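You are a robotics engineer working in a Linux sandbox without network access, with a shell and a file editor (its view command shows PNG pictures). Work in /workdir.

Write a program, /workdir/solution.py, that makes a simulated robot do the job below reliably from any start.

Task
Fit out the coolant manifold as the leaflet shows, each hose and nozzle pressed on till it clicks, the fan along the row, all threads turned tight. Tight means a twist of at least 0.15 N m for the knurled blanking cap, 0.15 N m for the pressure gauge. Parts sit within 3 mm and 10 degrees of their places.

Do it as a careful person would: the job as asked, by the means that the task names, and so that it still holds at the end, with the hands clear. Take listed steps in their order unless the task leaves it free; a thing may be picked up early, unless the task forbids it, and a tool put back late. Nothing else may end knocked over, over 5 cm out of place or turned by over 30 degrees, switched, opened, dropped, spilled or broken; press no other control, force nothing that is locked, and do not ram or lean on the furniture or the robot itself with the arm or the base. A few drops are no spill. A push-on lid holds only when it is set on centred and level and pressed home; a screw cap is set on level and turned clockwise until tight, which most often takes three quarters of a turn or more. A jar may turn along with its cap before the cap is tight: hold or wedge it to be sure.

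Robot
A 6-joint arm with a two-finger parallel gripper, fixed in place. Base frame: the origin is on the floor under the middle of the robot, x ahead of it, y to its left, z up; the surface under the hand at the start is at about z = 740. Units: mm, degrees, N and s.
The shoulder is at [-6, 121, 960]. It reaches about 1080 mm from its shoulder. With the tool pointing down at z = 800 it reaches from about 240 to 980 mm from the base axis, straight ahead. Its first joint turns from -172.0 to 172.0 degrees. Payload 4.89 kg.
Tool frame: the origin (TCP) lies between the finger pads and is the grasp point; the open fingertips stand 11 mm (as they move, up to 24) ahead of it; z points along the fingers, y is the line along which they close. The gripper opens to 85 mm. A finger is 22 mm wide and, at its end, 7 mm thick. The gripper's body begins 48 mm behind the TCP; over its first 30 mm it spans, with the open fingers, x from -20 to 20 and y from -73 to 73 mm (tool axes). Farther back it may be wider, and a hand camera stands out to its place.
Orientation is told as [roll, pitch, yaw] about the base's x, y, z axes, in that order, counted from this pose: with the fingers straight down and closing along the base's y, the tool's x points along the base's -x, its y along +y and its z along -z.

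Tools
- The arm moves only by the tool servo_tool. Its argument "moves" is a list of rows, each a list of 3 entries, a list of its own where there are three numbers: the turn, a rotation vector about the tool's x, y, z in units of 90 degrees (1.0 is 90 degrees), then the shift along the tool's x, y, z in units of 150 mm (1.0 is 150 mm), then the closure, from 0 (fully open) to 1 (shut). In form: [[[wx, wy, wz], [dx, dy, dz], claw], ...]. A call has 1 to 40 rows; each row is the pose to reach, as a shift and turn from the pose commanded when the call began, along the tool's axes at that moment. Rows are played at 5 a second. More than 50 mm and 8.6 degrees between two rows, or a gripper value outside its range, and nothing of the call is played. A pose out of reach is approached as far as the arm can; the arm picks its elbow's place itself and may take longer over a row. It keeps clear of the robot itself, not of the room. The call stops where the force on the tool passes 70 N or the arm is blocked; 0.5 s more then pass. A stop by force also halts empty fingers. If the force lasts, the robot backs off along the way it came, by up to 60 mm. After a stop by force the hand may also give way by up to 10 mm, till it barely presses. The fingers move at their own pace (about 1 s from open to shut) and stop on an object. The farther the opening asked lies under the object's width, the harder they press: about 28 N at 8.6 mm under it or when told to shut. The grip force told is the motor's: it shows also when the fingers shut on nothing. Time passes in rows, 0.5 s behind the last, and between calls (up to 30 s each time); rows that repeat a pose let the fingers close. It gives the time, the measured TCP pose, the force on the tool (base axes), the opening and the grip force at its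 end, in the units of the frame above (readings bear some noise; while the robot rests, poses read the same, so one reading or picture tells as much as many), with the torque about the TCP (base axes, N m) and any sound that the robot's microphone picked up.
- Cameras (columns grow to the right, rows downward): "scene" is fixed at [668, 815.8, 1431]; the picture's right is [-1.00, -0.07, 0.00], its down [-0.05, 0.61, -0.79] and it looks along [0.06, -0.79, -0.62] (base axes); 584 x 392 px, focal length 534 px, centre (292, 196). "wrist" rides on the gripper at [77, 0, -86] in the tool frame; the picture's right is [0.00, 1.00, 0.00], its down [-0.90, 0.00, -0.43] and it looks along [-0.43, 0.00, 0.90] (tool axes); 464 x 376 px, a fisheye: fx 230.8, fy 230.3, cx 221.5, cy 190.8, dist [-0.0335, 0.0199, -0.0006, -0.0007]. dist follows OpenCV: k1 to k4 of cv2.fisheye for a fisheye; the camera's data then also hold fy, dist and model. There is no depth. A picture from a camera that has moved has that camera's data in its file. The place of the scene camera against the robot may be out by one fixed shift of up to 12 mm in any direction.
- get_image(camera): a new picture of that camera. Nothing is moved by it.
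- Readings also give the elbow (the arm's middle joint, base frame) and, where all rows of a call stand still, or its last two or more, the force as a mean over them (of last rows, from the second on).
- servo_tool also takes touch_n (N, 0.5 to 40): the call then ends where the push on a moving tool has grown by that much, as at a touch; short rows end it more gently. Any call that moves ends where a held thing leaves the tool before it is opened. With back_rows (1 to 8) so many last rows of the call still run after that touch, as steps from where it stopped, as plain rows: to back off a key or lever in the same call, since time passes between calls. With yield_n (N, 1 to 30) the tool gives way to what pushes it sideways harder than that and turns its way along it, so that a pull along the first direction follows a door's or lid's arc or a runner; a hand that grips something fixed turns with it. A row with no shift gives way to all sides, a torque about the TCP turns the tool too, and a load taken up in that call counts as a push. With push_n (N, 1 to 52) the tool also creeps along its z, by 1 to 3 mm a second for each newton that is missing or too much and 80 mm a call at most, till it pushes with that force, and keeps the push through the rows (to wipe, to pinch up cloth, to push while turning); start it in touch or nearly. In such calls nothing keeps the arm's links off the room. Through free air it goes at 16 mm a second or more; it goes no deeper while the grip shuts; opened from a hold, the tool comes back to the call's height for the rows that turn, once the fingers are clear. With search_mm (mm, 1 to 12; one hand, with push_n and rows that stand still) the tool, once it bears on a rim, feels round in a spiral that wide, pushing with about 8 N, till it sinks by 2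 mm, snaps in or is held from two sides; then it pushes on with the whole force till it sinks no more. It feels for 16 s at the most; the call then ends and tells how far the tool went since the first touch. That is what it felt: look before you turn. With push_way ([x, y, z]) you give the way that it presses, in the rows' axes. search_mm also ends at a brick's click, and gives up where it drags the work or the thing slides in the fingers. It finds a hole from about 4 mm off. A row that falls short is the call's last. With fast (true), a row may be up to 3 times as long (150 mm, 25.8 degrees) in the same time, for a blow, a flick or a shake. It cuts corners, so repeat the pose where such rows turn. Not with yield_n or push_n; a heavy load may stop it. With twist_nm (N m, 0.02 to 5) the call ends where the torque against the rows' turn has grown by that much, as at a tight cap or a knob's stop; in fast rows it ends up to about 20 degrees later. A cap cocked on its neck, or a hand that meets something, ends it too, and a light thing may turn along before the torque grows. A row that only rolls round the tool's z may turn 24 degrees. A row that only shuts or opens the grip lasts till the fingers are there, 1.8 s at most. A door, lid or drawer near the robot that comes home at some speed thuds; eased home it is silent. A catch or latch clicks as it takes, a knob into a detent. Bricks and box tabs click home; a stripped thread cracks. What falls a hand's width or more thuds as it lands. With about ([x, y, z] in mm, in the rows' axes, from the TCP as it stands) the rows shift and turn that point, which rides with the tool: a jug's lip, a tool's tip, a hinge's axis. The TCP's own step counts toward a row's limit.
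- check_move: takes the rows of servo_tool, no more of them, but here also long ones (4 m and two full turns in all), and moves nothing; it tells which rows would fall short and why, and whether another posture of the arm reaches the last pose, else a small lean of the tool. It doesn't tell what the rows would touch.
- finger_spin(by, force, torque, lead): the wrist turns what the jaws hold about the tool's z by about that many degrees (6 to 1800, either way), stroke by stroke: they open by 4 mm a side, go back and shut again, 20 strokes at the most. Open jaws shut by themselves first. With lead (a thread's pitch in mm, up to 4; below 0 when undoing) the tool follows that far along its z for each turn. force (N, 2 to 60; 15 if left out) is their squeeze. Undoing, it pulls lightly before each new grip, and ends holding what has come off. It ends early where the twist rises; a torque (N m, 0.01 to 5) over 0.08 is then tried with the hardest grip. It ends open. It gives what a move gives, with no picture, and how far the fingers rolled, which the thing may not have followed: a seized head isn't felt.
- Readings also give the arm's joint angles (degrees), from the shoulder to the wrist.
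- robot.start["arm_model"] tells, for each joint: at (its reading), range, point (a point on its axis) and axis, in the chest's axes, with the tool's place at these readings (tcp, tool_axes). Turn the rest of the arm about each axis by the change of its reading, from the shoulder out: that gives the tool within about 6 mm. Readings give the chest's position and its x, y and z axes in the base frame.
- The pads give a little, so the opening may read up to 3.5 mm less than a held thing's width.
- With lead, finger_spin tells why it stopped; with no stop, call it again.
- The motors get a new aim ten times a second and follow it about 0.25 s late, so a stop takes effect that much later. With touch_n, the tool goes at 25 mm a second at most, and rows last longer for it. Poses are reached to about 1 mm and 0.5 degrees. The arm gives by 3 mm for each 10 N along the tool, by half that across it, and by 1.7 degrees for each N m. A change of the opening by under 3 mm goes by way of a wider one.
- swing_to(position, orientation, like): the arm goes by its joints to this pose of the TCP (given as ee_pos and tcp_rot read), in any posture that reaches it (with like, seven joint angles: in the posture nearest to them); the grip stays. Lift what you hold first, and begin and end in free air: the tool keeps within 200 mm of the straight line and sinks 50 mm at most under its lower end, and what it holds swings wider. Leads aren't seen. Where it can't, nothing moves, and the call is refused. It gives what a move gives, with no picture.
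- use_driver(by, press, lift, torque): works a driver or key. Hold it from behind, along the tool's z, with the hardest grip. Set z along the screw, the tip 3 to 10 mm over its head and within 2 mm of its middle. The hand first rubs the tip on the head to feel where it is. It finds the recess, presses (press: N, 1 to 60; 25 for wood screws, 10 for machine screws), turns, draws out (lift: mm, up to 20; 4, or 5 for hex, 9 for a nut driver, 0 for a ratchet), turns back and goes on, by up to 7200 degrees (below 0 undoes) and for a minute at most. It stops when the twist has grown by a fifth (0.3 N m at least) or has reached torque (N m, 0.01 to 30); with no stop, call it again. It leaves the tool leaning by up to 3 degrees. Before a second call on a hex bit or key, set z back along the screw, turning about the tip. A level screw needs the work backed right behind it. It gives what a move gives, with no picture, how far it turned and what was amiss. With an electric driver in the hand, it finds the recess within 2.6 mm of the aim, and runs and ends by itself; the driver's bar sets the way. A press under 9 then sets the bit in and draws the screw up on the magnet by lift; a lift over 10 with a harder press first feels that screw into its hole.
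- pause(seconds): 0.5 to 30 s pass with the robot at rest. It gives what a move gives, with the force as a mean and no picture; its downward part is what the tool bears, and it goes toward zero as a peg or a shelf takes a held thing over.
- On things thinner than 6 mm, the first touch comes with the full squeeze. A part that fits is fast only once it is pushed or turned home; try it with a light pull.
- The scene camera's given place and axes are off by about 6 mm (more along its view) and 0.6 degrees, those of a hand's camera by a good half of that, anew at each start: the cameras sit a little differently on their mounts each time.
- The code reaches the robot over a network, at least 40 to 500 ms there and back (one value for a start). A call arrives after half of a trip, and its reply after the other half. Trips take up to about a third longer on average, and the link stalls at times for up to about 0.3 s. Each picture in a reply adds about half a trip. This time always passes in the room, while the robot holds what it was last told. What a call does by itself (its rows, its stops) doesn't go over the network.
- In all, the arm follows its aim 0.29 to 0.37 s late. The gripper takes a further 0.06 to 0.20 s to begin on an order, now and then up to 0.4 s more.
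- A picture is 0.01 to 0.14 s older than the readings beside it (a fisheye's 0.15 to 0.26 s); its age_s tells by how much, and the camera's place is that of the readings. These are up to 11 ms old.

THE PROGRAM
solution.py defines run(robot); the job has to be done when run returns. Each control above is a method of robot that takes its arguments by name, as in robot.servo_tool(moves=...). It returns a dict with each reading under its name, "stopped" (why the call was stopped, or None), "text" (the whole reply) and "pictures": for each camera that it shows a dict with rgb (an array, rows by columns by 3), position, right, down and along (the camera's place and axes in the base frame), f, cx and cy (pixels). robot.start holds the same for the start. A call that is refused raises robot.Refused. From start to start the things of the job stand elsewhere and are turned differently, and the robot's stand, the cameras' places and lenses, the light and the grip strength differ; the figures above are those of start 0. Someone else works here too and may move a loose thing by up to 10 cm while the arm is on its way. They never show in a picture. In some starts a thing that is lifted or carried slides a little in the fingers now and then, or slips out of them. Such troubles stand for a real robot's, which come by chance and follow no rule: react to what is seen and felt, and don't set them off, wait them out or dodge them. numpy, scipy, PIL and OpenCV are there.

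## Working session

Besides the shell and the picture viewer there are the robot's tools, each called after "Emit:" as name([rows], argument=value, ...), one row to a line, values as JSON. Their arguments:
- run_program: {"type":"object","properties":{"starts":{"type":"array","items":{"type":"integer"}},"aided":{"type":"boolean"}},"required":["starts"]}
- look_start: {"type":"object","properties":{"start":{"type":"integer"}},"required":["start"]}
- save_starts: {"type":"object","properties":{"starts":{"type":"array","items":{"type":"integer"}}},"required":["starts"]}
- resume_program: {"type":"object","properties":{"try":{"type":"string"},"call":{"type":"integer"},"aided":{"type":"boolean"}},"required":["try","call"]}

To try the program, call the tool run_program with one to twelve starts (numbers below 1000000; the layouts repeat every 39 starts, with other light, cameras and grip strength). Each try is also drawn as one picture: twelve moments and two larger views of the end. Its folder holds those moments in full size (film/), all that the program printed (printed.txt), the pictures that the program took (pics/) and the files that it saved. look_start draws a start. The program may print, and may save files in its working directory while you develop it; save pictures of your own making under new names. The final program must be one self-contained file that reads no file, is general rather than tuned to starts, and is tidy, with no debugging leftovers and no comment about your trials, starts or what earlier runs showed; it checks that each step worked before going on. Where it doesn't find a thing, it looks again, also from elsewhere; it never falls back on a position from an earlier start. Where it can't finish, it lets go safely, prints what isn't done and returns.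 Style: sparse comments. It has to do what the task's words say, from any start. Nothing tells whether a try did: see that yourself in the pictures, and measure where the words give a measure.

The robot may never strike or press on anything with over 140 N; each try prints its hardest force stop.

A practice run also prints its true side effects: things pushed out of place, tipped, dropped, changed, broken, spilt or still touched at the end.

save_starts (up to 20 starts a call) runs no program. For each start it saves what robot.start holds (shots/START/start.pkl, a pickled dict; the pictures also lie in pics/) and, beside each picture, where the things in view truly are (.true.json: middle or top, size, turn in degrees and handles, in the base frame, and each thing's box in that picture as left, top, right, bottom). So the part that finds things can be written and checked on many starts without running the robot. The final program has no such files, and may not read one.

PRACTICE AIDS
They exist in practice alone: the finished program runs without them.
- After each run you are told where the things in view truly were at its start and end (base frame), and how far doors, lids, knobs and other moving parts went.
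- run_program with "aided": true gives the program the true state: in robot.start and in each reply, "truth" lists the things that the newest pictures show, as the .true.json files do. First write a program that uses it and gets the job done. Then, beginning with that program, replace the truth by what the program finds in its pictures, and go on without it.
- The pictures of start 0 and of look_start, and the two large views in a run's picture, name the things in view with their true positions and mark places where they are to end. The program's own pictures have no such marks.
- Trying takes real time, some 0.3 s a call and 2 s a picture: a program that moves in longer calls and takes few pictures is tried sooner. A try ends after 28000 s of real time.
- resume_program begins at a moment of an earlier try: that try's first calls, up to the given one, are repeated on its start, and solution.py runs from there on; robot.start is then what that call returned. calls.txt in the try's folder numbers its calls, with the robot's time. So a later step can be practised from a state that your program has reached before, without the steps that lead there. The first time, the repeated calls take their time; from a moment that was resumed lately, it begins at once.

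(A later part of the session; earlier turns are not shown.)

```bash
cd /workdir; ls; wc -l src/*; cat mk.sh; cat src/a_geom.py
```

```text
all_src.py
body.py
coarse.py
devlib.py
fit0.py
fit1.py
grip.py
mk.sh
mont.py
off.py
par0.pkl
par1.pkl
pics
pr.sh
runs
shots
solution.py
src
start0
t.py
t2.py
t3.py
tints.pkl
viz
  289 src/a_geom.py
   78 src/b_arm.py
  271 src/c_see.py
  200 src/d_scene.py
  178 src/e_plan.py
  237 src/f_job.py
   22 src/survey_only.py
   50 src/z_dev.py
 1325 total
cd /workdir; cat src/[a-z]_*.py > solution.py; python -c "import solution"
"""Fits out the coolant manifold in the leaflet's order: gauge, caps, hoses, nozzles.

Lengths are in mm, angles in degrees. A pose is a 4 x 4 matrix in the robot's base frame.
"""
from functools import lru_cache
from itertools import product

import cv2
import numpy as np
from scipy.spatial import ConvexHull
from scipy.spatial.transform import Rotation

TABLE = 740.0
UP = np.array([0.0, 0.0, 1.0])


class Trouble(Exception):
    """A step did not work out."""


# ---------------------------------------------------------------- geometry

def pose(at=(0, 0, 0), turn=(0, 0, 0)):
    T = np.eye(4)
    T[:3, :3] = Rotation.from_rotvec(turn, degrees=True).as_matrix()
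    T[:3, 3] = at
    return T


def shifted(T, by):
    return pose(by) @ T


def apply(T, points):
    return points @ T[:3, :3].T + T[:3, 3]


def between(A, B):
    """Pose B as seen from pose A."""
    return np.linalg.solve(A, B)


def turn_of(T):
    return Rotation.from_matrix(T[:3, :3]).as_rotvec(degrees=True)


def unit(v):
    return v / np.maximum(np.linalg.norm(v, axis=-1, keepdims=True), 1e-9)


def angle(a, b):
    return np.degrees(np.arccos(np.clip(unit(a) @ unit(b), -1, 1)))


def wrap(degrees):
    return (degrees + 180) % 360 - 180


def heading(v):
    return np.degrees(np.arctan2(v[1], v[0]))


def lean_between(a, b):
    """The least turn that takes direction a to direction b."""
    return unit(np.cross(a, b)) * angle(a, b)


DOWN = pose(turn=(0, 180, 0))


def tool_pose(at, yaw=0.0, pitch=0.0):
    """Fingers down, then swung by pitch away from the camera's side, then turned by yaw."""
    return pose(at, yaw * UP) @ pose(turn=(0, -pitch, 0)) @ DOWN


def rings(profile, sides=20):
    a = np.arange(sides) * 2 * np.pi / sides
    return np.vstack([np.c_[r * np.cos(a), r * np.sin(a), np.full(sides, h)] for r, h in profile])


def slab(outline, half):
    return np.array([(x, y, z) for y, z in outline for x in (-half, half)], float)


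def block(half_x, half_y, low, high):
    return slab([(y, z) for y in (-half_y, half_y) for z in (low, high)], half_x)


def ball(top):
    return [(7.5 * np.cos(a), top - 6.5 + 7.5 * np.sin(a)) for a in np.linspace(-1.05, 1.05, 7)]


def lowest(T, pieces):
    return apply(T, np.vstack(pieces))[:, 2].min()


def skin(pieces, spacing):
    """Points spread over the surfaces of convex pieces."""
    points = []
    for piece in pieces:
        for a, b, c in piece[ConvexHull(piece).simplices]:
            n = int(2 * max(np.linalg.norm([b - a, c - a, c - b], axis=1)) / spacing) + 1
            i, j = np.triu_indices(n + 1)
            points.append(a + np.outer(i / n, b - a) + np.outer((n - j) / n, c - a))
    points = np.vstack(points)
    return points[np.unique(np.round(points / spacing), axis=0, return_index=True)[1]]


def faces_of(pieces):
    """The bounding planes of each convex piece, padded to one length."""
    planes = [np.unique(ConvexHull(p).equations.round(4), axis=0) for p in pieces]
    return np.array([np.resize(p, (max(map(len, planes)), 4)) for p in planes], np.float32)


def gap(faces, points):
    """How far the nearest point lies outside the pieces (negative: inside)."""
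    if not len(points):
        return np.inf
    reach = faces[..., :3].reshape(-1, 3) @ points.T.astype(np.float32)
    return float((reach.reshape(*faces.shape[:2], -1) + faces[..., 3:]).max(1).min())


# ---------------------------------------------------------------- the things

BLOCK_HEIGHT, PLATE_HEIGHT = 26.0, 12.0
SEAT_HEIGHT = BLOCK_HEIGHT + 8
STUDS = [(-32, 75), (-32, 0), (-32, -75)]
NIPPLES = [(30, 81), (30, 27), (30, -27), (30, -81)]
SOCKET = [(11, 0), (11.7, 2.5), (11.7, 8.5), (10.1, 14)]
SOCKET_DEPTH = 12


class Thing:
    """A union of convex pieces; its origin is the middle of its foot."""

    def __init__(self, name, colours, pieces, spacing):
        self.name, self.colours, self.pieces, self.pose = name, colours, pieces, None
        self.skin = skin(pieces, spacing)
        self.height = self.skin[:, 2].max()

    def placed(self, at=None):
        return [apply(self.pose if at is None else at, p) for p in self.pieces]


class Part(Thing):
    """grip is the fingertips' height over the foot; seat is in the manifold's frame."""

    def __init__(self, name, colours, profiles, grip, seat, screwed=False, blade=None):
        super().__init__(name, colours, [rings(p) for p in profiles] + ([] if blade is None else [blade]), 3)
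        self.grip, self.seat, self.screwed, self.round = grip, pose(seat), screwed, blade is None
        self.middle = np.array([0, 0, self.height / 2])
        self.width, self.shadow = np.ptp(self.skin[:, 0]), ConvexHull(self.skin).area / 4
        self.lying_tilt = min(range(70, 121, 2), key=lambda t: apply(self.rest(t), self.skin)[:, 2].mean())
        self.base, self.dial, self.fitted = None, None, False

    def rest(self, tilt, spin=0):
        """Its pose when tilted on a level, with its middle over the origin."""
        T = pose(turn=(0, tilt, 0)) @ pose(-self.middle, spin * UP)
        return shifted(T, -lowest(T, self.pieces) * UP)

    def contour(self, T, eye):
        """The pieces whose outline shows best from the eye."""
        facing = self.dial is not None and angle(T[:3, 2], eye - T[:3, 3]) < 60
        return [self.dial] if facing else self.pieces


def make_parts():
    def hose(name, colour, links, grip, port):
        bulges = [[(10.4, h), (11.7, h + 4.5), (11.7, h + 9.5), (9.5, h + 18)]
                  for h in range(14, 16 * links - 2, 16)]
        profiles = [SOCKET, *bulges, ball(16 * links + 12)]
        return Part(name, colour, profiles, grip, (*NIPPLES[port], SEAT_HEIGHT))

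    def nozzle(name, colour, profiles, grip, base, blade=None):
        seat = base.seat[:3, 3] + (base.height - SOCKET_DEPTH) * UP
        part = Part(name, colour, profiles, grip, seat, blade=blade)
        part.base = base
        return part

    gauge = Part("pressure gauge", "black gloss grey white brass", [[(12.2, 0), (12.2, 11.5)], [(19.8, 11.5), (19.8, 29)]],
                 12, (*STUDS[1], SEAT_HEIGHT), screwed=True)
    gauge.dial = rings([(18.2, 29)], 24)
    caps = [Part(f"{side} blanking cap", "brass glare", [[(12.2, 0), (12.2, 14), (11.2, 15)]],
                 3, (*stud, SEAT_HEIGHT), screwed=True)
            for side, stud in (("left", STUDS[0]), ("right", STUDS[2]))]
    black = hose("three-link hose", "black gloss", 3, 15, 0)
    blue = hose("five-link hose", "blue", 5, 31, 1)
    green = hose("two-link hose", "green", 2, 4.5, 2)
    grey = hose("four-link hose", "grey", 4, 15, 3)
    blade = np.vstack([block(7.7, 7.5, 13, 13.1), block(2.6, 20.5, 39.9, 40)])
    return [gauge, *caps, blue, black, grey, green,
            nozzle("fan nozzle", "red", [SOCKET], 2, blue, blade),
            nozzle("wide nozzle", "white", [[(11, 0), (12, 3.5), (12, 7.5), (7.4, 31)]], 2, black),
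            nozzle("bell nozzle", "purple", [SOCKET, [(10.4, 14), (15.9, 29), (15.9, 33)]], 16, grey),
            nozzle("fine nozzle", "yellow",
                   [SOCKET, [(10.1, 14), (7.2, 22)], [(7.2, 22), (2.8, 44)]], 2, green)]


def port_pieces(port):
    nut = rings([(12.2, BLOCK_HEIGHT), (12.2, SEAT_HEIGHT)], 6)
    tip = ball(SEAT_HEIGHT + 13) if port in NIPPLES else [(4.7, SEAT_HEIGHT), (4.7, SEAT_HEIGHT + 9.3)]
    return [nut + (*port, 0), rings(tip) + (*port, 0)]


def make_manifold():
    return Thing("manifold", "white grey", [block(51, 109, 0, BLOCK_HEIGHT), block(11, 130, 0, 7)], 5)


def make_ports():
    pieces = [piece for port in STUDS + NIPPLES for piece in port_pieces(port)]
    return Thing("ports", "white grey black gloss brass", pieces, 4)


def make_holder():
    pegs = [rings([(6, 12), (6, 22)], 8) + (x, y, 0) for x in (-30, 30) for y in (-30, 30)]
    return Thing("hose holder", "white", [block(55, 55, 0, PLATE_HEIGHT), *pegs], 6)


def make_leaflet():
    card = np.array([(x, y, z) for x, z in ((0, 0), (125, 268), (190, 0)) for y in (-210, 210)], float)
    return Thing("leaflet", "any", [card], 12)


# ---------------------------------------------------------------- the robot's shape

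PAD_HALF, PAD_LENGTH, FULL_WIDTH = 11, 37, 85


def fingertip(width):
    """How far the fingertips stand ahead of the TCP at this opening."""
    return np.sqrt(56.8 ** 2 - (37 - (FULL_WIDTH - width) / 2) ** 2) - 32


@lru_cache(None)
def hand_pieces(width):
    y, t = width / 2, fingertip(width)
    swing = np.arctan2(t + 32, 37 - (FULL_WIDTH - width) / 2) - 0.99
    ky, kz = 30.6 + 31.8 * np.cos(swing), -83.4 + 31.8 * np.sin(swing)
    finger = [slab([(y, t), (y + 7, t), (y + 7.5, t - 38), (y, t - 38)], PAD_HALF),
              slab([(y + 6, t - 5), (y + 13, t - 14), (y + 14, t - 40), (y + 6, t - 40)], 8),
              slab([(y + 2, t - 37), (y + 14, t - 37), (y + 31, t - 47), (y + 31, t - 57), (y + 2, t - 52)], 14),
              slab([(y + 1, t - 48), (y + 13, t - 42), (20, -78), (6, -76)], 19.5),
              slab([(y + 20, t - 48), (y + 31, t - 49), (ky + 7, kz), (ky + 3, kz - 7), (30, -90), (30, -76)], 14)]
    palm = np.vstack([block(13, 22, -49, -48), block(30, 36, -80, -72)])
    body = [rings([(38, -78), (41, -200)], 10),
            block(11, 18, -114, -76) - (41, 0, 0),
            apply(pose((77, 0, -86), (0, -25.5, 0)), block(14, 14, -28, 1)),
            block(22, 6, -124, -94) + (56, 0, 0)]
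    return [*finger, *(p * (1, -1, 1) for p in finger), palm, *body]


@lru_cache(None)
def hand_faces(width):
    return faces_of(hand_pieces(width))


class Posture:
    """The arm's elbow-up solution for a tool pose."""
    SHOULDER = np.array([60.0, 0.0, 960.0])
    UPPER, FORE, SIDE, WRIST, TOOL = 425, 392, 134, 100, 242

    def __init__(self, T):
        x, z = T[:3, 0], T[:3, 2]
        last = T[:3, 3] - self.TOOL * z
        out = last - self.SHOULDER
        radius = max(np.hypot(out[0], out[1]), self.SIDE)
        self.swivel = heading(out) - np.degrees(np.arcsin(self.SIDE / radius))
        ahead, left = pose(turn=self.swivel * UP)[:3, :2].T
        link = unit(np.cross(z, left))
        middle = last - self.WRIST * link
        first = middle - self.SIDE * left
        self.roll = np.degrees(np.arctan2(np.cross(x, link) @ z, -link @ x))
        self.span = np.linalg.norm(first - self.SHOULDER)
        way = unit(first - self.SHOULDER)
        along = (self.UPPER ** 2 - self.FORE ** 2 + self.span ** 2) / (2 * self.span)
        elbow = self.SHOULDER + along * way + np.sqrt(max(self.UPPER ** 2 - along ** 2, 0)) * np.cross(way, left)
        self.limbs = [(last + 60 * z, last - 20 * z), (last, middle - 20 * link),
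                      (middle, first - 20 * left), (first, elbow)]
        self.in_reach = 330 < self.span < 813 and radius > 250
        self.possible = self.in_reach and abs(self.roll) < 170 and abs(z @ left) < 0.9

    def gap(self, points):
        least = min(min(a[2], b[2]) for a, b in self.limbs) - TABLE
        for a, b in self.limbs if len(points) else []:
            share = np.clip((points - a) @ (b - a) / ((b - a) @ (b - a)), 0, 1)
            least = min(least, np.linalg.norm(points - a - np.outer(share, b - a), axis=1).min())
        return least - 55
```

```bash
cd /workdir; cat src/b_arm.py src/e_plan.py
```

```text
# ---------------------------------------------------------------- motion

def lean_and_yaw(T):
    """Splits a tool's turn into a lean and a yaw that is unwrapped as the wrist joint runs."""
    lean = lean_between(-UP, T[:3, 2])
    yaw = heading(-(pose(turn=-lean) @ T)[:3, 0])
    posture = Posture(T)
    near = posture.swivel - posture.roll
    return np.r_[lean[:2], near + wrap(yaw - near)]


def line(A, B, step=44.0, eased=True):
    """Poses from A (left out) to B, one for each row."""
    a, b = np.r_[A[:3, 3], lean_and_yaw(A)], np.r_[B[:3, 3], lean_and_yaw(B)]
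    d = b - a
    length = max(np.linalg.norm(d[:3]) / step, (np.hypot(*d[3:5]) + abs(d[5])) / min(7.8, step))
    count = max(1, int(np.ceil(length * (1.25 if eased else 1) + (1 if eased and length > 0.2 else 0))))
    shares = np.arange(1, count + 1) / count
    if eased:
        shares = np.interp(shares, [0, 0.1, 0.2, 0.8, 0.9, 1], [0, 0.03, 0.125, 0.875, 0.97, 1])
    return [pose(q[:3], (*q[3:5], 0)) @ pose(turn=q[5] * UP) @ DOWN for q in a + np.outer(shares, d)]


class Arm:
    def __init__(self, robot):
        self.robot, self.reply = robot, robot.start
        self.aim, self.closure, self.heard = self.pose, 0.0, ""

    @property
    def pose(self):
        T = pose(self.reply["ee_pos"])
        T[:3, :3] = Rotation.from_euler("xyz", self.reply["tcp_rot"], degrees=True).as_matrix()
        return T @ DOWN

    @property
    def width(self):
        return self.reply["gripper_width"]

    def call(self, tool, **arguments):
        self.reply = getattr(self.robot, tool)(**arguments)
        self.heard += " ".join(t for t in self.reply["text"].splitlines() if t.startswith("heard"))
        return self.reply

    def follow(self, poses, **limits):
        """Plays the poses as rows; returns why the arm stopped early, or None."""
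        while poses:
            rows = []
            for T in poses[:40]:
                step = between(self.aim, T)
                if rows and np.linalg.norm(turn_of(step)) > 160:
                    break
                rows.append([(turn_of(step) / 90).tolist(), (step[:3, 3] / 150).tolist(), self.closure])
            reply = self.call("servo_tool", moves=rows, **limits)
            self.aim, poses = poses[len(rows) - 1], poses[len(rows):]
            stopped = reply["stopped"] or ("out of reach" if "out of reach" in reply["text"] else None)
            self.stopped = stopped
            if stopped or "push_n" in limits:
                self.aim = self.pose
            if stopped:
                return stopped
        return None

    def creep(self, goal, step=2.0, **limits):
        """A slow straight move, which also works off the joints' friction."""
        return self.follow(line(self.aim, goal, step, eased=False) + [goal], **limits)

    def approach(self, goal, **limits):
        """Comes straight in, slowly at the end, so as to stand exactly at the goal."""
        near = shifted(goal, unit(self.aim[:3, 3] - goal[:3, 3]) * 10)
        return self.follow(line(self.aim, near, 10, eased=False) + line(near, goal, 2, eased=False) + [goal], **limits)

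    def set_width(self, width):
        closure = float(np.clip(1 - width / FULL_WIDTH, 0, 1))
        if closure != self.closure:
            self.closure = closure
            self.follow([self.aim])


# ---------------------------------------------------------------- planning

def backed(T, by):
    return T @ pose((0, 0, -by))


def tilt(T):
    return angle(T[:3, 2], -UP)


def clearance(T, width, points, load=()):
    """The least gap between the points and the arm, the hand or the load (points in the tool's frame)."""
    posture = Posture(T)
    if not posture.possible:
        return -np.inf
    local = apply(np.linalg.inv(T), points)
    near = (np.abs(local - (10, 0, -60)) < (115, 105, 175)).all(1)
    gaps = [posture.gap(points[::7]), gap(hand_faces(width), local[near]),
            lowest(T, hand_pieces(width)[10:]) - TABLE]
    return min(gaps + [gap(faces, local[near]) for faces in load])


class Grasp:
    """Fingers across a part's axis: spun about it, slanted from it, set off to one side or raised.

    tool is the tool's pose in the part's frame; the fingers stay off the level in each of the rests.
    """

    def __init__(self, part, spin, slant=0, offset=0, rise=0, rests=()):
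        side = np.sin(np.radians(slant))
        tips = pose(turn=spin * UP) @ tool_pose((10 * side + offset, 0, part.grip + 9 * abs(side) + rise), 0, slant)
        local = apply(np.linalg.inv(tips), part.skin)
        between_pads = (local[:, 2] < 3) & (np.abs(local[:, 0]) < PAD_HALF + 3)
        self.part, self.slant = part, slant
        self.width = round(2 * np.abs(local[between_pads, 1]).max(initial=5))
        self.opening = self.width + 12
        self.tool = backed(tips, fingertip(self.width))
        self.awkward = abs(offset) / 2 + abs(rise) / 12 + abs(self.width - part.width) / 2
        for rest in rests:
            short = lowest(rest, part.pieces) + 1.8 - lowest(rest @ self.tool, hand_pieces(self.width))
            self.tool = shifted(self.tool, max(short, 0) * rest[2, :3])

    def standoff(self, at):
        """How far to draw the tool back till the fingertips are well over the part."""
        T, top = at @ self.tool, apply(at, self.part.skin)[:, 2].max()
        return (top + 25 - lowest(T, hand_pieces(self.opening))) / -T[2, 2]

    def hover(self, at):
        return backed(at @ self.tool, self.standoff(at))

    def room(self, at, points, enough=12):
        """The least clearance on the way in to the part at this pose."""
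        T = at @ self.tool
        if not Posture(shifted(T, 20 * UP)).possible:
            return -np.inf
        above = points[points[:, 2] > lowest(at, self.part.pieces) + 0.7]
        for step in [T] + line(T, self.hover(at), 15, eased=False):
            enough = min(enough, clearance(step, self.opening, above))
            if enough < 0:
                break
        return enough


class Planner:
    LEAST_ROOM = 3

    def __init__(self, scene):
        self.scene = scene

    def grasp_from_above(self, part, points=None):
        """The roomiest grasp along an upright part's axis, or None."""
        if part.pose[2, 2] < 0.99:
            return None
        points = self.scene.points(part) if points is None else points

        spins = range(0, 360, 10) if part.round else (90, 270)
        rated = []
        for spin, offset in product(spins, [0] if part.screwed else [0, 4, -4]):
            grasp = Grasp(part, spin, offset=offset)
            room = grasp.room(part.pose, points)
            if room > self.LEAST_ROOM:
                rated.append((room - grasp.awkward - abs(Posture(part.pose @ grasp.tool).roll + 60) / 100, grasp))
        return max(rated, key=lambda r: r[0])[1] if rated else None

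    def seating(self, grasp):
        """The part's pose on its seat that leaves the hand most room."""
        part, points = grasp.part, self.scene.points(grasp.part)
        seats = [self.scene.seat(part) @ pose(turn=turn * UP) for turn in range(0, 360, 10 if part.round else 180)]
        return max(seats, key=lambda T: grasp.room(T, points, 15) - abs(Posture(T @ grasp.tool).roll + 90) / 100)

    def free_spots(self, part):
        points = self.scene.points(part)

        def merit(spot):
            return (min(np.linalg.norm(points[:, :2] - spot[:2], axis=1).min(), 120)
                    - np.linalg.norm(spot - part.pose[:3, 3]) / 20)

        spots = np.array(list(product(range(520, 781, 40), range(-360, 361, 40), [TABLE])))
        return sorted(spots, key=merit, reverse=True)[:12:3]

    def places(self, grasp, rest):
        """Free places to set the gripped part down in this rest, best with its top toward the robot."""
        points = self.scene.points(grasp.part)
        for spot in self.free_spots(grasp.part):
            if abs(rest[2, 2]) < 0.9:
                best = heading(spot) + 180 - heading(rest[:3, 2])
            else:
                best = heading((grasp.part.pose @ grasp.tool)[:3, 1]) - heading((rest @ grasp.tool)[:3, 1])
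            for turn in sorted(range(-180, 180, 20), key=abs):
                place = pose(spot, (best + turn) * UP) @ rest
                if grasp.room(place, points) > 10:
                    yield place

    def restaging(self, part):
        """A grasp and a free place that leave the part upright, or as near to that as one move can."""
        points = self.scene.points(part)
        rises = {0, max(part.height - part.grip - 14, 0)}
        for rest_tilt, slants in ((0, (0, 15, 25, 35, 45, 55)), (part.lying_tilt, range(45, 150, 15)),
                                  (180, (150, 165, 180))):
            options = []
            for spin, slant, sign in product(range(0, 360, 15), slants, (1, -1)):
                rest = part.rest(sign * rest_tilt, -spin)
                ends = [at @ pose(turn=spin * UP) @ tool_pose((0, 0, 0), 0, sign * slant) for at in (part.pose, rest)]
                steepest = max(map(tilt, ends))
                if steepest > 57 or abs(ends[0][2, 1]) > 0.2 or sign < 0 and slant == 0:
                    continue
                for offset, rise in product((0, 4, -4), rises):
                    grasp = Grasp(part, spin, sign * slant, offset, rise, [part.pose, rest])
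                    room = grasp.room(part.pose, points)
                    if room > self.LEAST_ROOM:
                        options.append((room - steepest / 8 - grasp.awkward, grasp, rest))
            for _, grasp, rest in sorted(options, key=lambda option: -option[0])[:8]:
                for place in self.places(grasp, rest):
                    return grasp, place
        return None

    def route(self, A, B, width, part=None, hold=None):
        """Corners of a clear way: back along the fingers, across over the loose things, in along the fingers."""
        points = self.scene.points(part)
        load = [faces_of(part.placed(hold))] if part else []
        carried = hand_pieces(width) + (part.placed(hold) if part else [])
        needed = min(20, clearance(A, width, points, load) - 2, clearance(B, width, points, load) - 2)

        def raised(T, level):
            T = backed(T, max(level - lowest(T, carried), 0) / max(-T[2, 2], 0.5))
            inward = unit((Posture.SHOULDER - T[:3, 3]) * (1, 1, 0))
            return next((shifted(T, d * inward) for d in range(0, 200, 5) if Posture(shifted(T, d * inward)).in_reach), T)

        def clear(corners):
            steps = (T for a, b in zip(corners, corners[1:]) for T in line(a, b, 14, eased=False))
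            return all(clearance(T, width, points, load) > needed for T in steps)

        track = np.linspace(A[:2, 3], B[:2, 3], 12)
        tops = [apply(p.pose, p.skin)[:, 2].max() for p in self.scene.loose(part)
                if np.linalg.norm(track - p.pose[:2, 3], axis=1).min() < 170]
        floor = max(tops, default=TABLE + 30) + 15 if np.linalg.norm(track[0] - track[-1]) > 30 else TABLE
        for detour in (False, True):
            for level in np.arange(floor, 1060, 25):
                a, b = raised(A, level), raised(B, level)
                via = tool_pose((560, (a[1, 3] + b[1, 3]) / 2, max(a[2, 3], b[2, 3])))
                corners = [A, a, via, b, B] if detour else [A, a, b, B]
                if clear(corners):
                    return corners
        raise Trouble("no clear way for the arm")

    def viewpoints(self, spot, distance, mount, count=3):
        """Clear tool poses that aim the hand camera at the spot from several sides."""
        points, found = self.scene.points(), []
        for turn in (0, 110, -110, 50, -50, 25, -25):
            for pitch in (0, 20, 35):
                T = tool_pose((0, 0, 0), heading(spot) + turn, pitch)
                T = shifted(T, spot - apply(T @ mount, distance * UP))
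                if clearance(T, FULL_WIDTH, points) > 30 and lowest(T, hand_pieces(FULL_WIDTH)) > TABLE + 60:
                    found.append((turn, T))
                    break
        return [T for _, T in sorted(found[:count], key=lambda f: f[0])]
```

```bash
cd /workdir; cat src/f_job.py src/z_dev.py
```

```text
# ---------------------------------------------------------------- the job

class Job:
    def __init__(self, robot):
        self.robot, self.arm, self.scene = robot, Arm(robot), Scene()
        self.planner = Planner(self.scene)
        self.camera = Camera(robot.start["pictures"]["wrist"], self.arm.pose)
        self.grasp = self.held = self.hold = None
        self.rounds = []

    # ---- moving and looking

    def travel(self, goal):
        corners = self.planner.route(self.arm.aim, goal, round(self.arm.width), self.held, self.hold)
        rows = [T for a, b in zip(corners, corners[1:]) if not np.allclose(a, b) for T in line(a, b) + [b]]
        self.check(self.arm.follow(rows + [goal]))

    def check(self, stopped=None):
        if self.held and self.arm.width < 6:
            part, self.held = self.held, None
            part.pose = self.arm.pose @ self.hold
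            raise Trouble(f"the {part.name} left the fingers")
        if stopped:
            raise Trouble(f"the arm stopped: {stopped}")

    def look(self, T=None):
        if T is not None:
            self.travel(T)
        picture = self.robot.get_image(camera="wrist")["pictures"]["wrist"]
        return View(self.camera, picture, self.arm.pose, self.arm.width)

    def look_from(self, poses):
        """Views from all the poses, in their order; the arm begins at the nearer end."""
        self.arm.set_width(FULL_WIDTH)
        if poses and len(line(self.arm.aim, poses[-1])) < len(line(self.arm.aim, poses[0])):
            return [self.look(T) for T in poses[::-1]][::-1]
        return [self.look(T) for T in poses]

    def look_round(self, spot, distance=290):
        return self.look_from(self.planner.viewpoints(spot, distance, self.camera.mount))

    def survey(self):
        """Finds the manifold, calibrates the camera on it, then finds everything else."""
        scene, views = self.scene, []
        for y in (0, -280, 280):
            views += self.look_from([tool_pose((680, y, 1060), 0, 15)])
            scene.find_manifold(views)
            if scene.manifold.pose is not None:
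                break
        else:
            raise Trouble("the manifold was not found")
        x, y, _ = scene.manifold.pose[:3, 3]
        views += self.look_from([tool_pose((min(x - 55, 820), y + dy, 1030), yaw, pitch) for dy, yaw, pitch in
                                 ((-40, -150, 0), (-130, -50, 10), (130, 50, 10), (40, 140, 0))])
        scene.measure_manifold(views, self.camera, fine=False)
        scene.find_furniture(views)
        views += self.look_from([tool_pose((x, y, TABLE + height), yaw, pitch) for height, yaw, pitch in
                                 ((155, -125, 0), (170, 0, 20), (155, 115, 0))])
        self.camera.doubt = 4
        for view in views:
            view.refresh()
        if scene.measure_manifold(views, self.camera, fine=True) < 0.6:
            raise Trouble("the manifold could not be measured")
        scene.find_parts(scene.parts, views)
        self.stations = [tool_pose((x - 10, y, TABLE + 215), yaw, pitch) for yaw, pitch in ((-120, 0), (0, 15), (120, 0))]
        self.rounds = self.look_from(self.stations)
        self.search([part for part in scene.parts if part.pose is None])

    def search(self, parts):
        """Looks round the parts' last places, then on the manifold, then over the whole table."""
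        spots = [part.pose[:3, 3] for part in parts if part.pose is not None] + [None]
        spots += [(x, y) for x, y in ((620, 0), (650, -330), (920, -300), (950, 0), (920, 300), (650, 330))]
        for part in parts:
            part.pose = None
        for spot in spots:
            parts = [part for part in parts if part.pose is None]
            if not parts:
                return
            TAG[0] = 'search'
            if spot is None:
                views = self.look_from(self.stations)
                for view, earlier in zip(views, self.rounds):
                    view.compare(earlier)
            else:
                views = self.look_round(np.array([spot[0], spot[1], TABLE + 10]))
            TAG[0] = ''
            if views:
                self.scene.find_parts(parts, views)

    # ---- picking and setting down

    def confirm(self, part, view):
        """Measures the part anew in a close view."""
        match = Match(self.scene, part, [view])
        T, fit = match.settle(part.pose, ON_LEVEL, (6, 4, 2))
        _, agreement, seen = match.rate(T)
        print(f"   confirm {part.name} fit {fit:.2f} agree {agreement:.2f} seen {seen:.2f} shift {(T[:3,3]-part.pose[:3,3]).round(1)} err {ERR(part, T)}")
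        if fit < 0.4 or agreement < 0 or abs(T[2, 2]) > 0.9 and match.right_way_up(T) is not T:
            raise Trouble(f"the {part.name} is not as it was")
        part.pose = T

    def pick(self, grasp):
        part, arm = grasp.part, self.arm
        view, = self.look_from([grasp.hover(part.pose)])
        moved = self.scene.missing([view])
        if moved:
            self.search(moved)
            raise Trouble("something was moved: " + ", ".join(p.name for p in moved))
        self.confirm(part, view)
        arm.set_width(grasp.opening)
        self.check(arm.approach(part.pose @ grasp.tool, touch_n=6))
        self.confirm(part, self.look())
        arm.set_width(0)
        self.grasp, self.held, self.hold = grasp, part, between(arm.pose, part.pose)
        TAG[0] = 'closed'; self.look()
        self.check()
        self.check(arm.creep(shifted(arm.aim, 18 * UP), 6))
        TAG[0] = 'lifted'; self.look(); TAG[0] = ''

    def bring(self, at, above):
        """Carries the held part to just over a pose; returns the tool's pose for it."""
        goal = at @ np.linalg.inv(self.hold)
        self.travel(shifted(goal, (above + 15) * UP))
        self.check(self.arm.approach(shifted(goal, above * UP)))
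        TAG[0] = 'brought'; self.look(); TAG[0] = ''
        return goal

    def release(self, at):
        arm, grasp = self.arm, self.grasp
        arm.aim = arm.pose
        arm.set_width(grasp.opening)
        self.held.pose, self.held = at, None
        self.check(arm.follow(line(arm.aim, backed(arm.aim, grasp.standoff(at)), 20)))

    def set_down(self, place):
        goal = self.bring(place, 10)
        self.arm.creep(shifted(goal, -8 * UP), 1.5, touch_n=2.5)
        self.check()
        self.release(place)

    def restage(self, part):
        """Sets a part down where, and as, it is easier to grip from above."""
        plan = self.planner.restaging(part)
        if plan is None:
            raise Trouble(f"the {part.name} cannot be gripped")
        grasp, place = plan
        print(f"restage {part.name} tilt {angle(part.pose[:3,2],UP):.0f} slant {grasp.slant} to {angle(place[:3,2],UP):.0f}")
        self.pick(grasp)
        self.set_down(place)
        self.search([part])

    # ---- fitting

    def press_on(self, part, goal):
        arm = self.arm
        arm.heard = ""
        arm.creep(shifted(goal, -2 * UP), 1.5, touch_n=3)
        self.check()
        arm.follow([arm.aim] * 5, push_n=20, search_mm=4)
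        self.check()
        if "snap" not in arm.heard:
            raise Trouble(f"the {part.name} did not click")
        if not arm.creep(shifted(arm.aim, 14 * UP), 1.5, touch_n=5):
            raise Trouble(f"the {part.name} came off")

    def screw_on(self, part, goal):
        arm = self.arm
        arm.creep(shifted(goal, -2 * UP), 1.5, touch_n=3)
        self.check()
        arm.follow([arm.aim] * 3, push_n=6)
        self.check()
        if arm.pose[2, 3] > goal[2, 3] + 7.5:
            raise Trouble(f"the {part.name} did not go on its stud")
        for _ in range(3):
            reply = arm.call("finger_spin", by=720, force=20, torque=0.25, lead=1.0)
            if "rose to the torque" in reply["text"]:
                return
        raise Trouble(f"the {part.name} did not get tight")

    def inspect(self, part):
        TAG[0] = 'inspect'
        self.rounds = self.look_from(self.stations)
        TAG[0] = ''
        match = Match(self.scene, part, self.rounds)
        T, fit = match.settle(part.pose, FREE)
        print(f"   inspect {part.name} fit {fit:.2f} rate {np.round(match.rate(T), 2)} off {between(part.pose, T)[:3, 3].round(1)} lean {angle(T[:3, 2], UP):.1f} seat err {ERR(part, part.pose)}")

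    def advance(self, part):
        """Takes the next step toward fitting the part."""
        grasp = self.planner.grasp_from_above(part)
        if grasp is None:
            return self.restage(part)
        self.pick(grasp)
        seat = self.planner.seating(grasp)
        goal = self.bring(seat, 18)
        (self.screw_on if part.screwed else self.press_on)(part, goal)
        self.release(seat)
        part.fitted = True
        self.inspect(part)

    def recover(self, part):
        """After a step that failed: frees the hand and finds the part again."""
        if self.held:
            self.check(self.arm.creep(shifted(self.arm.aim, 18 * UP), 6))
            rest = part.rest(0)
            self.set_down(next(self.planner.places(self.grasp, rest)))
        else:
            self.arm.follow(line(self.arm.aim, backed(self.arm.aim, 30), 20))
        self.search([part])

    def persist(self, part, step, done):
        for _ in range(10):
            if part.pose is None or done():
                return
            try:
                step(part)
            except Trouble as trouble:
                print(trouble)
                self.recover(part)

    def work(self):
        self.survey()
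        for part in self.scene.parts:
            self.persist(part, self.restage, lambda: self.planner.grasp_from_above(part, np.zeros((0, 3))))
        for part in self.scene.parts:
            print("==", part.name)
            if part.base is None or part.base.fitted:
                self.persist(part, self.advance, lambda: part.fitted)
        print("not fitted:", [p.name for p in self.scene.parts if not p.fitted])


def run(robot):
    job = Job(robot)
    JOB.append(job)
    job.work()




# ======== development wrapper
import pickle, time, traceback
LOG = []
class Spy:
    def __init__(s, robot):
        s.r = robot; s.start = robot.start; s.Refused = robot.Refused; s.last = robot.start; s.n = 0; s.truth = robot.start.get('truth')
        SPY.append(s); s.keep(robot.start)
    def keep(s, o):
        for cam, c in o['pictures'].items():
            if cam != 'wrist': continue
            c = dict(c); c['rgb'] = cv2.imencode('.png', np.asarray(c['rgb'], np.uint8))[1]
            LOG.append(dict(n=s.n, pic=c, ee_pos=s.last['ee_pos'], tcp_rot=s.last['tcp_rot'], gripper_width=s.last['gripper_width'], truth=o.get('truth'), tag=TAG[0], **(dict(held=JOB[0].held and JOB[0].held.name, hold=JOB[0].hold, mount=JOB[0].camera.mount, poses={t.name: t.pose for t in JOB[0].scene.things()}) if JOB else {})))
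    def __getattr__(s, name):
        def f(**kw):
            o = getattr(s.r, name)(**kw); s.n += 1
            if 'ee_pos' in o: s.last = o
            if name == 'get_image':
                s.keep(o); s.truth = o.get('truth')
                if JOB and JOB[0].held: print('   in hand', TAG[0], 'pic', len(LOG) - 1, ERR(JOB[0].held, JOB[0].arm.pose @ JOB[0].hold))
                return o
            k = {a: b for a, b in kw.items() if a != 'moves'}
            extra = [l for l in o['text'].split('\n') if not l.startswith(('chest', 'elbow', 'joint', 'clock', 'ee_pos', 'tcp_rot', 'force', 'mean force', 'ft_', 'grip'))]
            if 'ee_pos' in o and VERBOSE:
                print(f"  .{s.n} t{o['clock']:.0f} {name[:6]} {len(kw.get('moves', []))} {k or ''} {o['ee_pos']} {o['tcp_rot']} F{o.get('mean force', o['force'])} Tz{o['ft_torque'][2]} w{o['gripper_width']} g{o['grip_force']} {' | '.join(extra)[:170]}")
            return o
        return f
TAG = ['']; JOB = []; SPY = []
def true_of(part, at):
    c = [t for t in SPY[0].truth or [] if t['name'] == part.name or ('cap' in part.name and 'cap' in t['name'])]
    return min(c, key=lambda t: np.linalg.norm(at - t['centre'])) if c else None
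def ERR(part, T):
    m = apply(T, part.middle); t = true_of(part, m)
    return t and ((m - t['centre']).round(1), t['tilt'])
VERBOSE = True
TRACE = []
_print = print
def print(*a):
    TRACE.append(' '.join(map(str, a)).replace('array', '').replace('np.float64', ''))
_run = run
def run(robot):
    t = time.time(); c = time.process_time()
    try:
        _run(Spy(robot))
    finally:
        pickle.dump(LOG, open('log.pkl', 'wb'))
        open('trace.txt', 'w').write('\n'.join(TRACE) + '\n')
        _print(' / '.join(t[:150] for t in TRACE if not t.startswith((' ', '=='))))
        _print('real', round(time.time() - t), 'cpu', round(time.process_time() - c), 'pics', len(LOG))
```

```bash
cd /workdir; cat src/c_see.py
```

```text
# ---------------------------------------------------------------- pictures

# Ranges of log brightness, log(red / green) and log(blue / green), counted from the table's.
TINTS = {
    "red": [(-3, 1), (0.65, 3), (-0.7, 0)],
    "purple": [(-2, 1), (0.3, 1), (0.25, 1.2)],
    "blue": [(-2, 1), (-0.9, 0.12), (0.22, 1.2)],
    "green": [(-2, 1), (-1.5, -0.18), (-1, -0.18)],
    "yellow": [(-2, 1), (0.2, 0.55), (-3, -0.68)],
    "black": [(-4, -1), (-0.15, 0.3), (-0.12, 0.1)],
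    "gloss": [(-2, -0.7), (0.12, 0.3), (-0.1, 0.08)],
    "brass": [(-1.2, 1), (0.12, 0.42), (-0.7, -0.2)],
    "glare": [(0.65, 2), (0.12, 0.3), (-0.25, 0.1)],
    "grey": [(-0.65, -0.1), (0.11, 0.24), (-0.04, 0.08)],
    "white": [(-0.05, 2), (0.13, 0.28), (-0.14, 0.09)],
    "table": [(-0.5, 0.3), (-0.08, 0.06), (-0.05, 0.05)],
    "any": [(-9, 9)] * 3,
}
TINT_MARGIN = np.array([0.5, 0.07, 0.1], np.float32)


class Camera:
    """The hand camera: its lens, and its mount on the tool, which calibration corrects."""

    def __init__(self, picture, tool):
        self.focal = np.array([picture["f"], picture.get("fy", picture["f"])])
        self.centre = np.array([picture["cx"], picture["cy"]])
        self.dist = picture["dist"]
        self.stated = between(tool, self.stated_pose(picture))
        self.mount, self.doubt = self.stated, 16
        rows, columns = np.shape(picture["rgb"])[:2]
        flat = (np.dstack(np.meshgrid(np.arange(columns), np.arange(rows))) - self.centre) / self.focal
        angles = np.linspace(0, 1.6, 400)
        off_axis = np.interp(np.linalg.norm(flat, axis=2), self.bent(angles), angles)
        self.rays = np.dstack([unit(flat) * np.sin(off_axis)[..., None], np.cos(off_axis)])
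        self.lit = off_axis < 1.03

    @staticmethod
    def stated_pose(picture):
        T = pose(picture["position"])
        T[:3, :3] = Rotation.from_matrix(np.c_[picture["right"], picture["down"], picture["along"]]).as_matrix()
        return T

    def bent(self, t):
        return t * (1 + sum(k * t ** (2 * i + 2) for i, k in enumerate(self.dist)))

    def pixels(self, points):
        r = np.maximum(np.hypot(points[..., 0], points[..., 1]), 1e-9)
        scale = self.bent(np.minimum(np.arctan2(r, points[..., 2]), 1.6)) / r
        return self.centre + self.focal * points[..., :2] * scale[..., None]


def sample(image, pixels, smooth=cv2.INTER_LINEAR):
    return cv2.remap(image, pixels.astype(np.float32), None, smooth)


def grown(mask, by):
    disc = cv2.getStructuringElement(cv2.MORPH_ELLIPSE, (2 * abs(by) + 1,) * 2)
    return (cv2.dilate if by > 0 else cv2.erode)(mask.astype(np.uint8), disc) > 0


class View:
    def __init__(self, camera, picture, tool, width):
        self.camera, self.width = camera, width
        self.tool = camera.stated_pose(picture) @ np.linalg.inv(camera.stated)
        self.tool[:3, 3] = tool[:3, 3]
        self.rgb = np.asarray(picture["rgb"], np.float32)
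        self.refresh()
        self.tint, self.matches, self.change = self.table_tint(), {}, None

    def refresh(self):
        hand = [apply(self.tool, p) for p in hand_pieces(round(self.width))[:11]]
        self.free = self.camera.lit & ~self.mask(hand, self.camera.doubt)

    @property
    def pose(self):
        return self.tool @ self.camera.mount

    def project(self, points):
        T = self.pose
        return self.camera.pixels((points - T[:3, 3]) @ T[:3, :3])

    def on_level(self, z):
        """Where each pixel's ray meets the level z."""
        T = self.pose
        rays = self.camera.rays @ T[:3, :3].T
        return T[:3, 3] + rays * ((z - T[2, 3]) / np.minimum(rays[..., 2:], -1e-3))

    def sees(self, points):
        return sample(self.free.astype(np.uint8), self.project(points)[None], cv2.INTER_NEAREST)[0] > 0

    def hulls(self, pieces):
        """Each piece's outline: its corners in space, and on a plane square to the line of sight."""
        T = self.pose
        along = unit(np.vstack(pieces).mean(0) - T[:3, 3])
        across = unit(np.cross(T[:3, 1], along))
        axes = np.c_[across, np.cross(along, across), along]
        for piece in pieces:
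            q = (piece - T[:3, 3]) @ axes
            flat = self.camera.focal[0] * q[:, :2] / np.maximum(q[:, 2:], 1)
            order = cv2.convexHull(flat.astype(np.float32), returnPoints=False)[:, 0]
            yield piece[order], flat[order]

    def polygons(self, pieces):
        for piece in pieces:
            corners, _ = next(self.hulls([piece]))
            if len(corners) < 12:
                shares = np.linspace(0, 1, 8, endpoint=False)[None, :, None]
                corners = (corners[:, None] * (1 - shares) + np.roll(corners, -1, 0)[:, None] * shares)
            yield self.project(corners.reshape(-1, 3))

    def mask(self, pieces, grow=0):
        canvas = np.zeros(self.rgb.shape[:2], np.uint8)
        for polygon in self.polygons(pieces):
            cv2.fillPoly(canvas, [np.round(polygon * 8).astype(np.int32)], 1, shift=3)
        return grown(canvas, grow)

    def outline(self, pieces, step=2.0):
        """Points in space on the silhouette of the pieces, and its outward normals in the picture."""
        hulls = list(self.hulls(pieces))
        points, tangents = [], []
        for k, (corners, flat) in enumerate(hulls):
            edges, flat_edges = np.roll(corners, -1, 0) - corners, np.roll(flat, -1, 0) - flat
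            ends = np.r_[0, np.cumsum(np.linalg.norm(flat_edges, axis=1))]
            place = np.interp(np.arange(step / 2, ends[-1], step), ends, np.arange(len(ends)))
            i, share = place.astype(int), (place % 1)[:, None]
            spots, open_ = flat[i] + share * flat_edges[i], np.ones(len(i), bool)
            for _, other in hulls[:k] + hulls[k + 1:]:
                out = unit(np.roll(other, -1, 0) - other)[:, ::-1] * (1, -1)
                open_ &= (spots @ out.T - (other * out).sum(1)).max(1) > 0.05
            points.append((corners[i] + share * edges[i])[open_])
            tangents.append(unit(edges[i])[open_])
        points, tangents = np.vstack(points), np.vstack(tangents)
        return points, unit(self.project(points + 0.05 * tangents) - self.project(points))[:, ::-1] * (1, -1)

    def edges(self, pieces, reach):
        """Pairs silhouette points with the colour edges that lie within reach pixels of them."""
        points, normals = self.outline(pieces)
        pixels = self.project(points)
        offsets = np.arange(-reach - 1.25, reach + 1.26, 0.25)
        if not len(points):
            return points, normals, pixels
        grid = pixels[:, None] + offsets[None, :, None] * normals[:, None]
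        colour = sample(self.rgb, grid, cv2.INTER_CUBIC)
        colour -= 0.7 * colour.mean(2, keepdims=True)
        change = np.linalg.norm(colour[:, 8:] - colour[:, :-8], axis=2)
        before, at, after, offsets = change[:, :-2], change[:, 1:-1], change[:, 2:], offsets[5:-5]
        free = sample(self.free.astype(np.uint8), grid[:, 5:-5], cv2.INTER_NEAREST) > 0
        strength = at * ((at >= before) & (at > after) & free) * np.exp(-0.5 * (offsets / reach) ** 2)
        best = np.arange(len(points)), strength.argmax(1)
        bend = np.minimum(before[best] - 2 * at[best] + after[best], -1e-6)
        found = offsets[best[1]] + np.clip((before[best] - after[best]) / bend, -1, 1) / 8
        good = (strength[best] > 4) & free[:, len(offsets) // 2]
        return points[good], normals[good], (pixels + found[:, None] * normals)[good]

    def table_tint(self):
        """Log brightness and two log colour ratios, all counted from the table's."""
        spots = self.on_level(TABLE)
        red, green, blue = np.log(self.rgb + 4).transpose(2, 0, 1)
        tint = np.dstack([(red + green + blue) / 3, red - green, blue - green])
        near = self.free & (np.abs(spots[..., 0] - 720) < 420) & (np.abs(spots[..., 1]) < 560)
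        samples = tint[near if near.any() else self.free]
        tint -= np.median(samples[samples[:, 1] < np.percentile(samples[:, 1], 20) + 0.08], axis=0)
        tint[(self.rgb.max(2) > 245) & (self.rgb.min(2) > 220)] = 0.7, 0.2, 0
        return tint

    def likeness(self, colours):
        """From 0 to 1, how well each pixel matches any of the colours."""
        for colour in set(colours.split()) - set(self.matches):
            low, high = np.array(TINTS[colour], np.float32).T
            outside = (np.maximum(low - self.tint, self.tint - high) / TINT_MARGIN).max(2)
            self.matches[colour] = np.clip(1 - outside, 0, 1)
        return np.max([self.matches[colour] for colour in colours.split()], axis=0)

    def compare(self, earlier):
        """Notes where the picture differs from one taken earlier from the same place."""
        now = np.log(self.rgb + 20)
        then = np.log(sample(earlier.rgb, earlier.project(self.on_level(TABLE + BLOCK_HEIGHT))) + 20)
        then += np.median((now - then)[self.free], axis=0)
        beyond = np.maximum(cv2.erode(then, np.ones((3, 3))) - now, now - cv2.dilate(then, np.ones((3, 3))))
        self.change = np.clip(cv2.blur(np.maximum(beyond.max(2), 0), (3, 3)) / 0.06 - 0.5, 0, 1)


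def align(views, shapes, start, slack, reaches, camera=None):
    """Moves the pose start till the shapes' silhouettes lie on the views' edges.

    shapes(view) lists the groups of pieces to outline. slack bounds the shifts along and the turns about the pose's own axes; 0 holds one fixed.
    With a camera, its mount is fitted too. Returns the pose and the share of the outline that fits.
    """
    slack = np.r_[slack, [8, 8, 8, 0.7, 0.7, 0.7] if camera else [0] * 6]
    x = np.zeros(12)

    def current(values):
        x[slack > 0] = values
        if camera:
            camera.mount = camera.stated @ pose(x[6:9], x[9:])
        return start @ pose(x[:3], x[3:6])

    def misses(values):
        T = current(values)
        rows = [((view.project(apply(T, points)) - pixels) * normals).sum(1)
                for view, points, normals, pixels in pairs]
        return np.concatenate(rows + [0.3 * values / slack[slack > 0]])

    if camera:
        error = between(camera.stated, camera.mount)
        x[6:] = np.r_[error[:3, 3], turn_of(error)]
    values = x[slack > 0]
    for reach in reaches:
        T, pairs = current(values), []
        for view in views:
            found = [view.edges([apply(T, p) for p in pieces], reach) for pieces in shapes(view)]
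            points, normals, pixels = (np.vstack(column) for column in zip(*found))
            pairs.append((view, apply(np.linalg.inv(T), points), normals, pixels))
        miss = misses(values)
        slopes = np.column_stack([misses(values + 0.01 * e) - miss for e in np.eye(len(values))]) / 0.01
        step = np.zeros(len(values))
        for scale in np.geomspace(reach / 2, max(0.35, reach / 6), 6):
            weights = 1 / (1 + ((miss + slopes @ step) / scale) ** 2)
            weights[-len(values):] = 1
            step = -np.linalg.solve(slopes.T * weights @ slopes, slopes.T * weights @ miss)
        values = values + step
    close = (np.abs(misses(values)[:-len(values)]) < 0.8).sum()
    T = current(values)
    total = sum(view.sees(view.outline([apply(T, p) for p in pieces])[0]).sum()
                for view in views for pieces in shapes(view))
    return T, close / max(total, 1)


class Plan:
    """A grid of 3 mm cells over the table, for finding the large flat things."""
    XS, YS = np.arange(330, 1300, 3.0), np.arange(-650, 650, 3.0)

    @classmethod
    def covers(cls, spot):
        return cls.XS[0] < spot[0] < cls.XS[-1] and cls.YS[0] < spot[1] < cls.YS[-1]

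    @classmethod
    def of(cls, views, images, z):
        cells = np.dstack([*np.meshgrid(cls.XS, cls.YS), np.full((len(cls.YS), len(cls.XS)), z)])
        total, count = 0, 0
        for view, image in zip(views, images):
            pixels = view.project(cells)
            total = total + sample((image * view.free).astype(np.float32), pixels)
            count = count + sample(view.free.astype(np.float32), pixels)
        return total / np.maximum(count, 1)

    @classmethod
    def best(cls, layers, radius, yaws):
        """layers pair a plan with a function of (x, y) that gives the cells to be high and to be low."""
        X, Y = np.meshgrid(*[np.arange(-(radius // 3), radius // 3 + 1) * 3.0] * 2)
        found = []
        for yaw in yaws:
            c, s = np.cos(np.radians(yaw)), np.sin(np.radians(yaw))
            score = 0
            for plan, pattern in layers:
                high, low = pattern(c * X + s * Y, c * Y - s * X)
                kernel = (high / high.sum() - low / low.sum()).astype(np.float32)
                score = score + cv2.filter2D(plan, -1, kernel, borderType=cv2.BORDER_CONSTANT)
            j, i = np.unravel_index(score.argmax(), score.shape)
            found.append((score[j, i], pose((cls.XS[i], cls.YS[j], TABLE), yaw * UP)))
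        return max(found, key=lambda f: f[0])


def rectangle(half_x, half_y):
    def pattern(x, y):
        outside = np.maximum(abs(x) - half_x, abs(y) - half_y)
        return outside < 0, (outside > 3) & (outside < 15)
    return pattern
```

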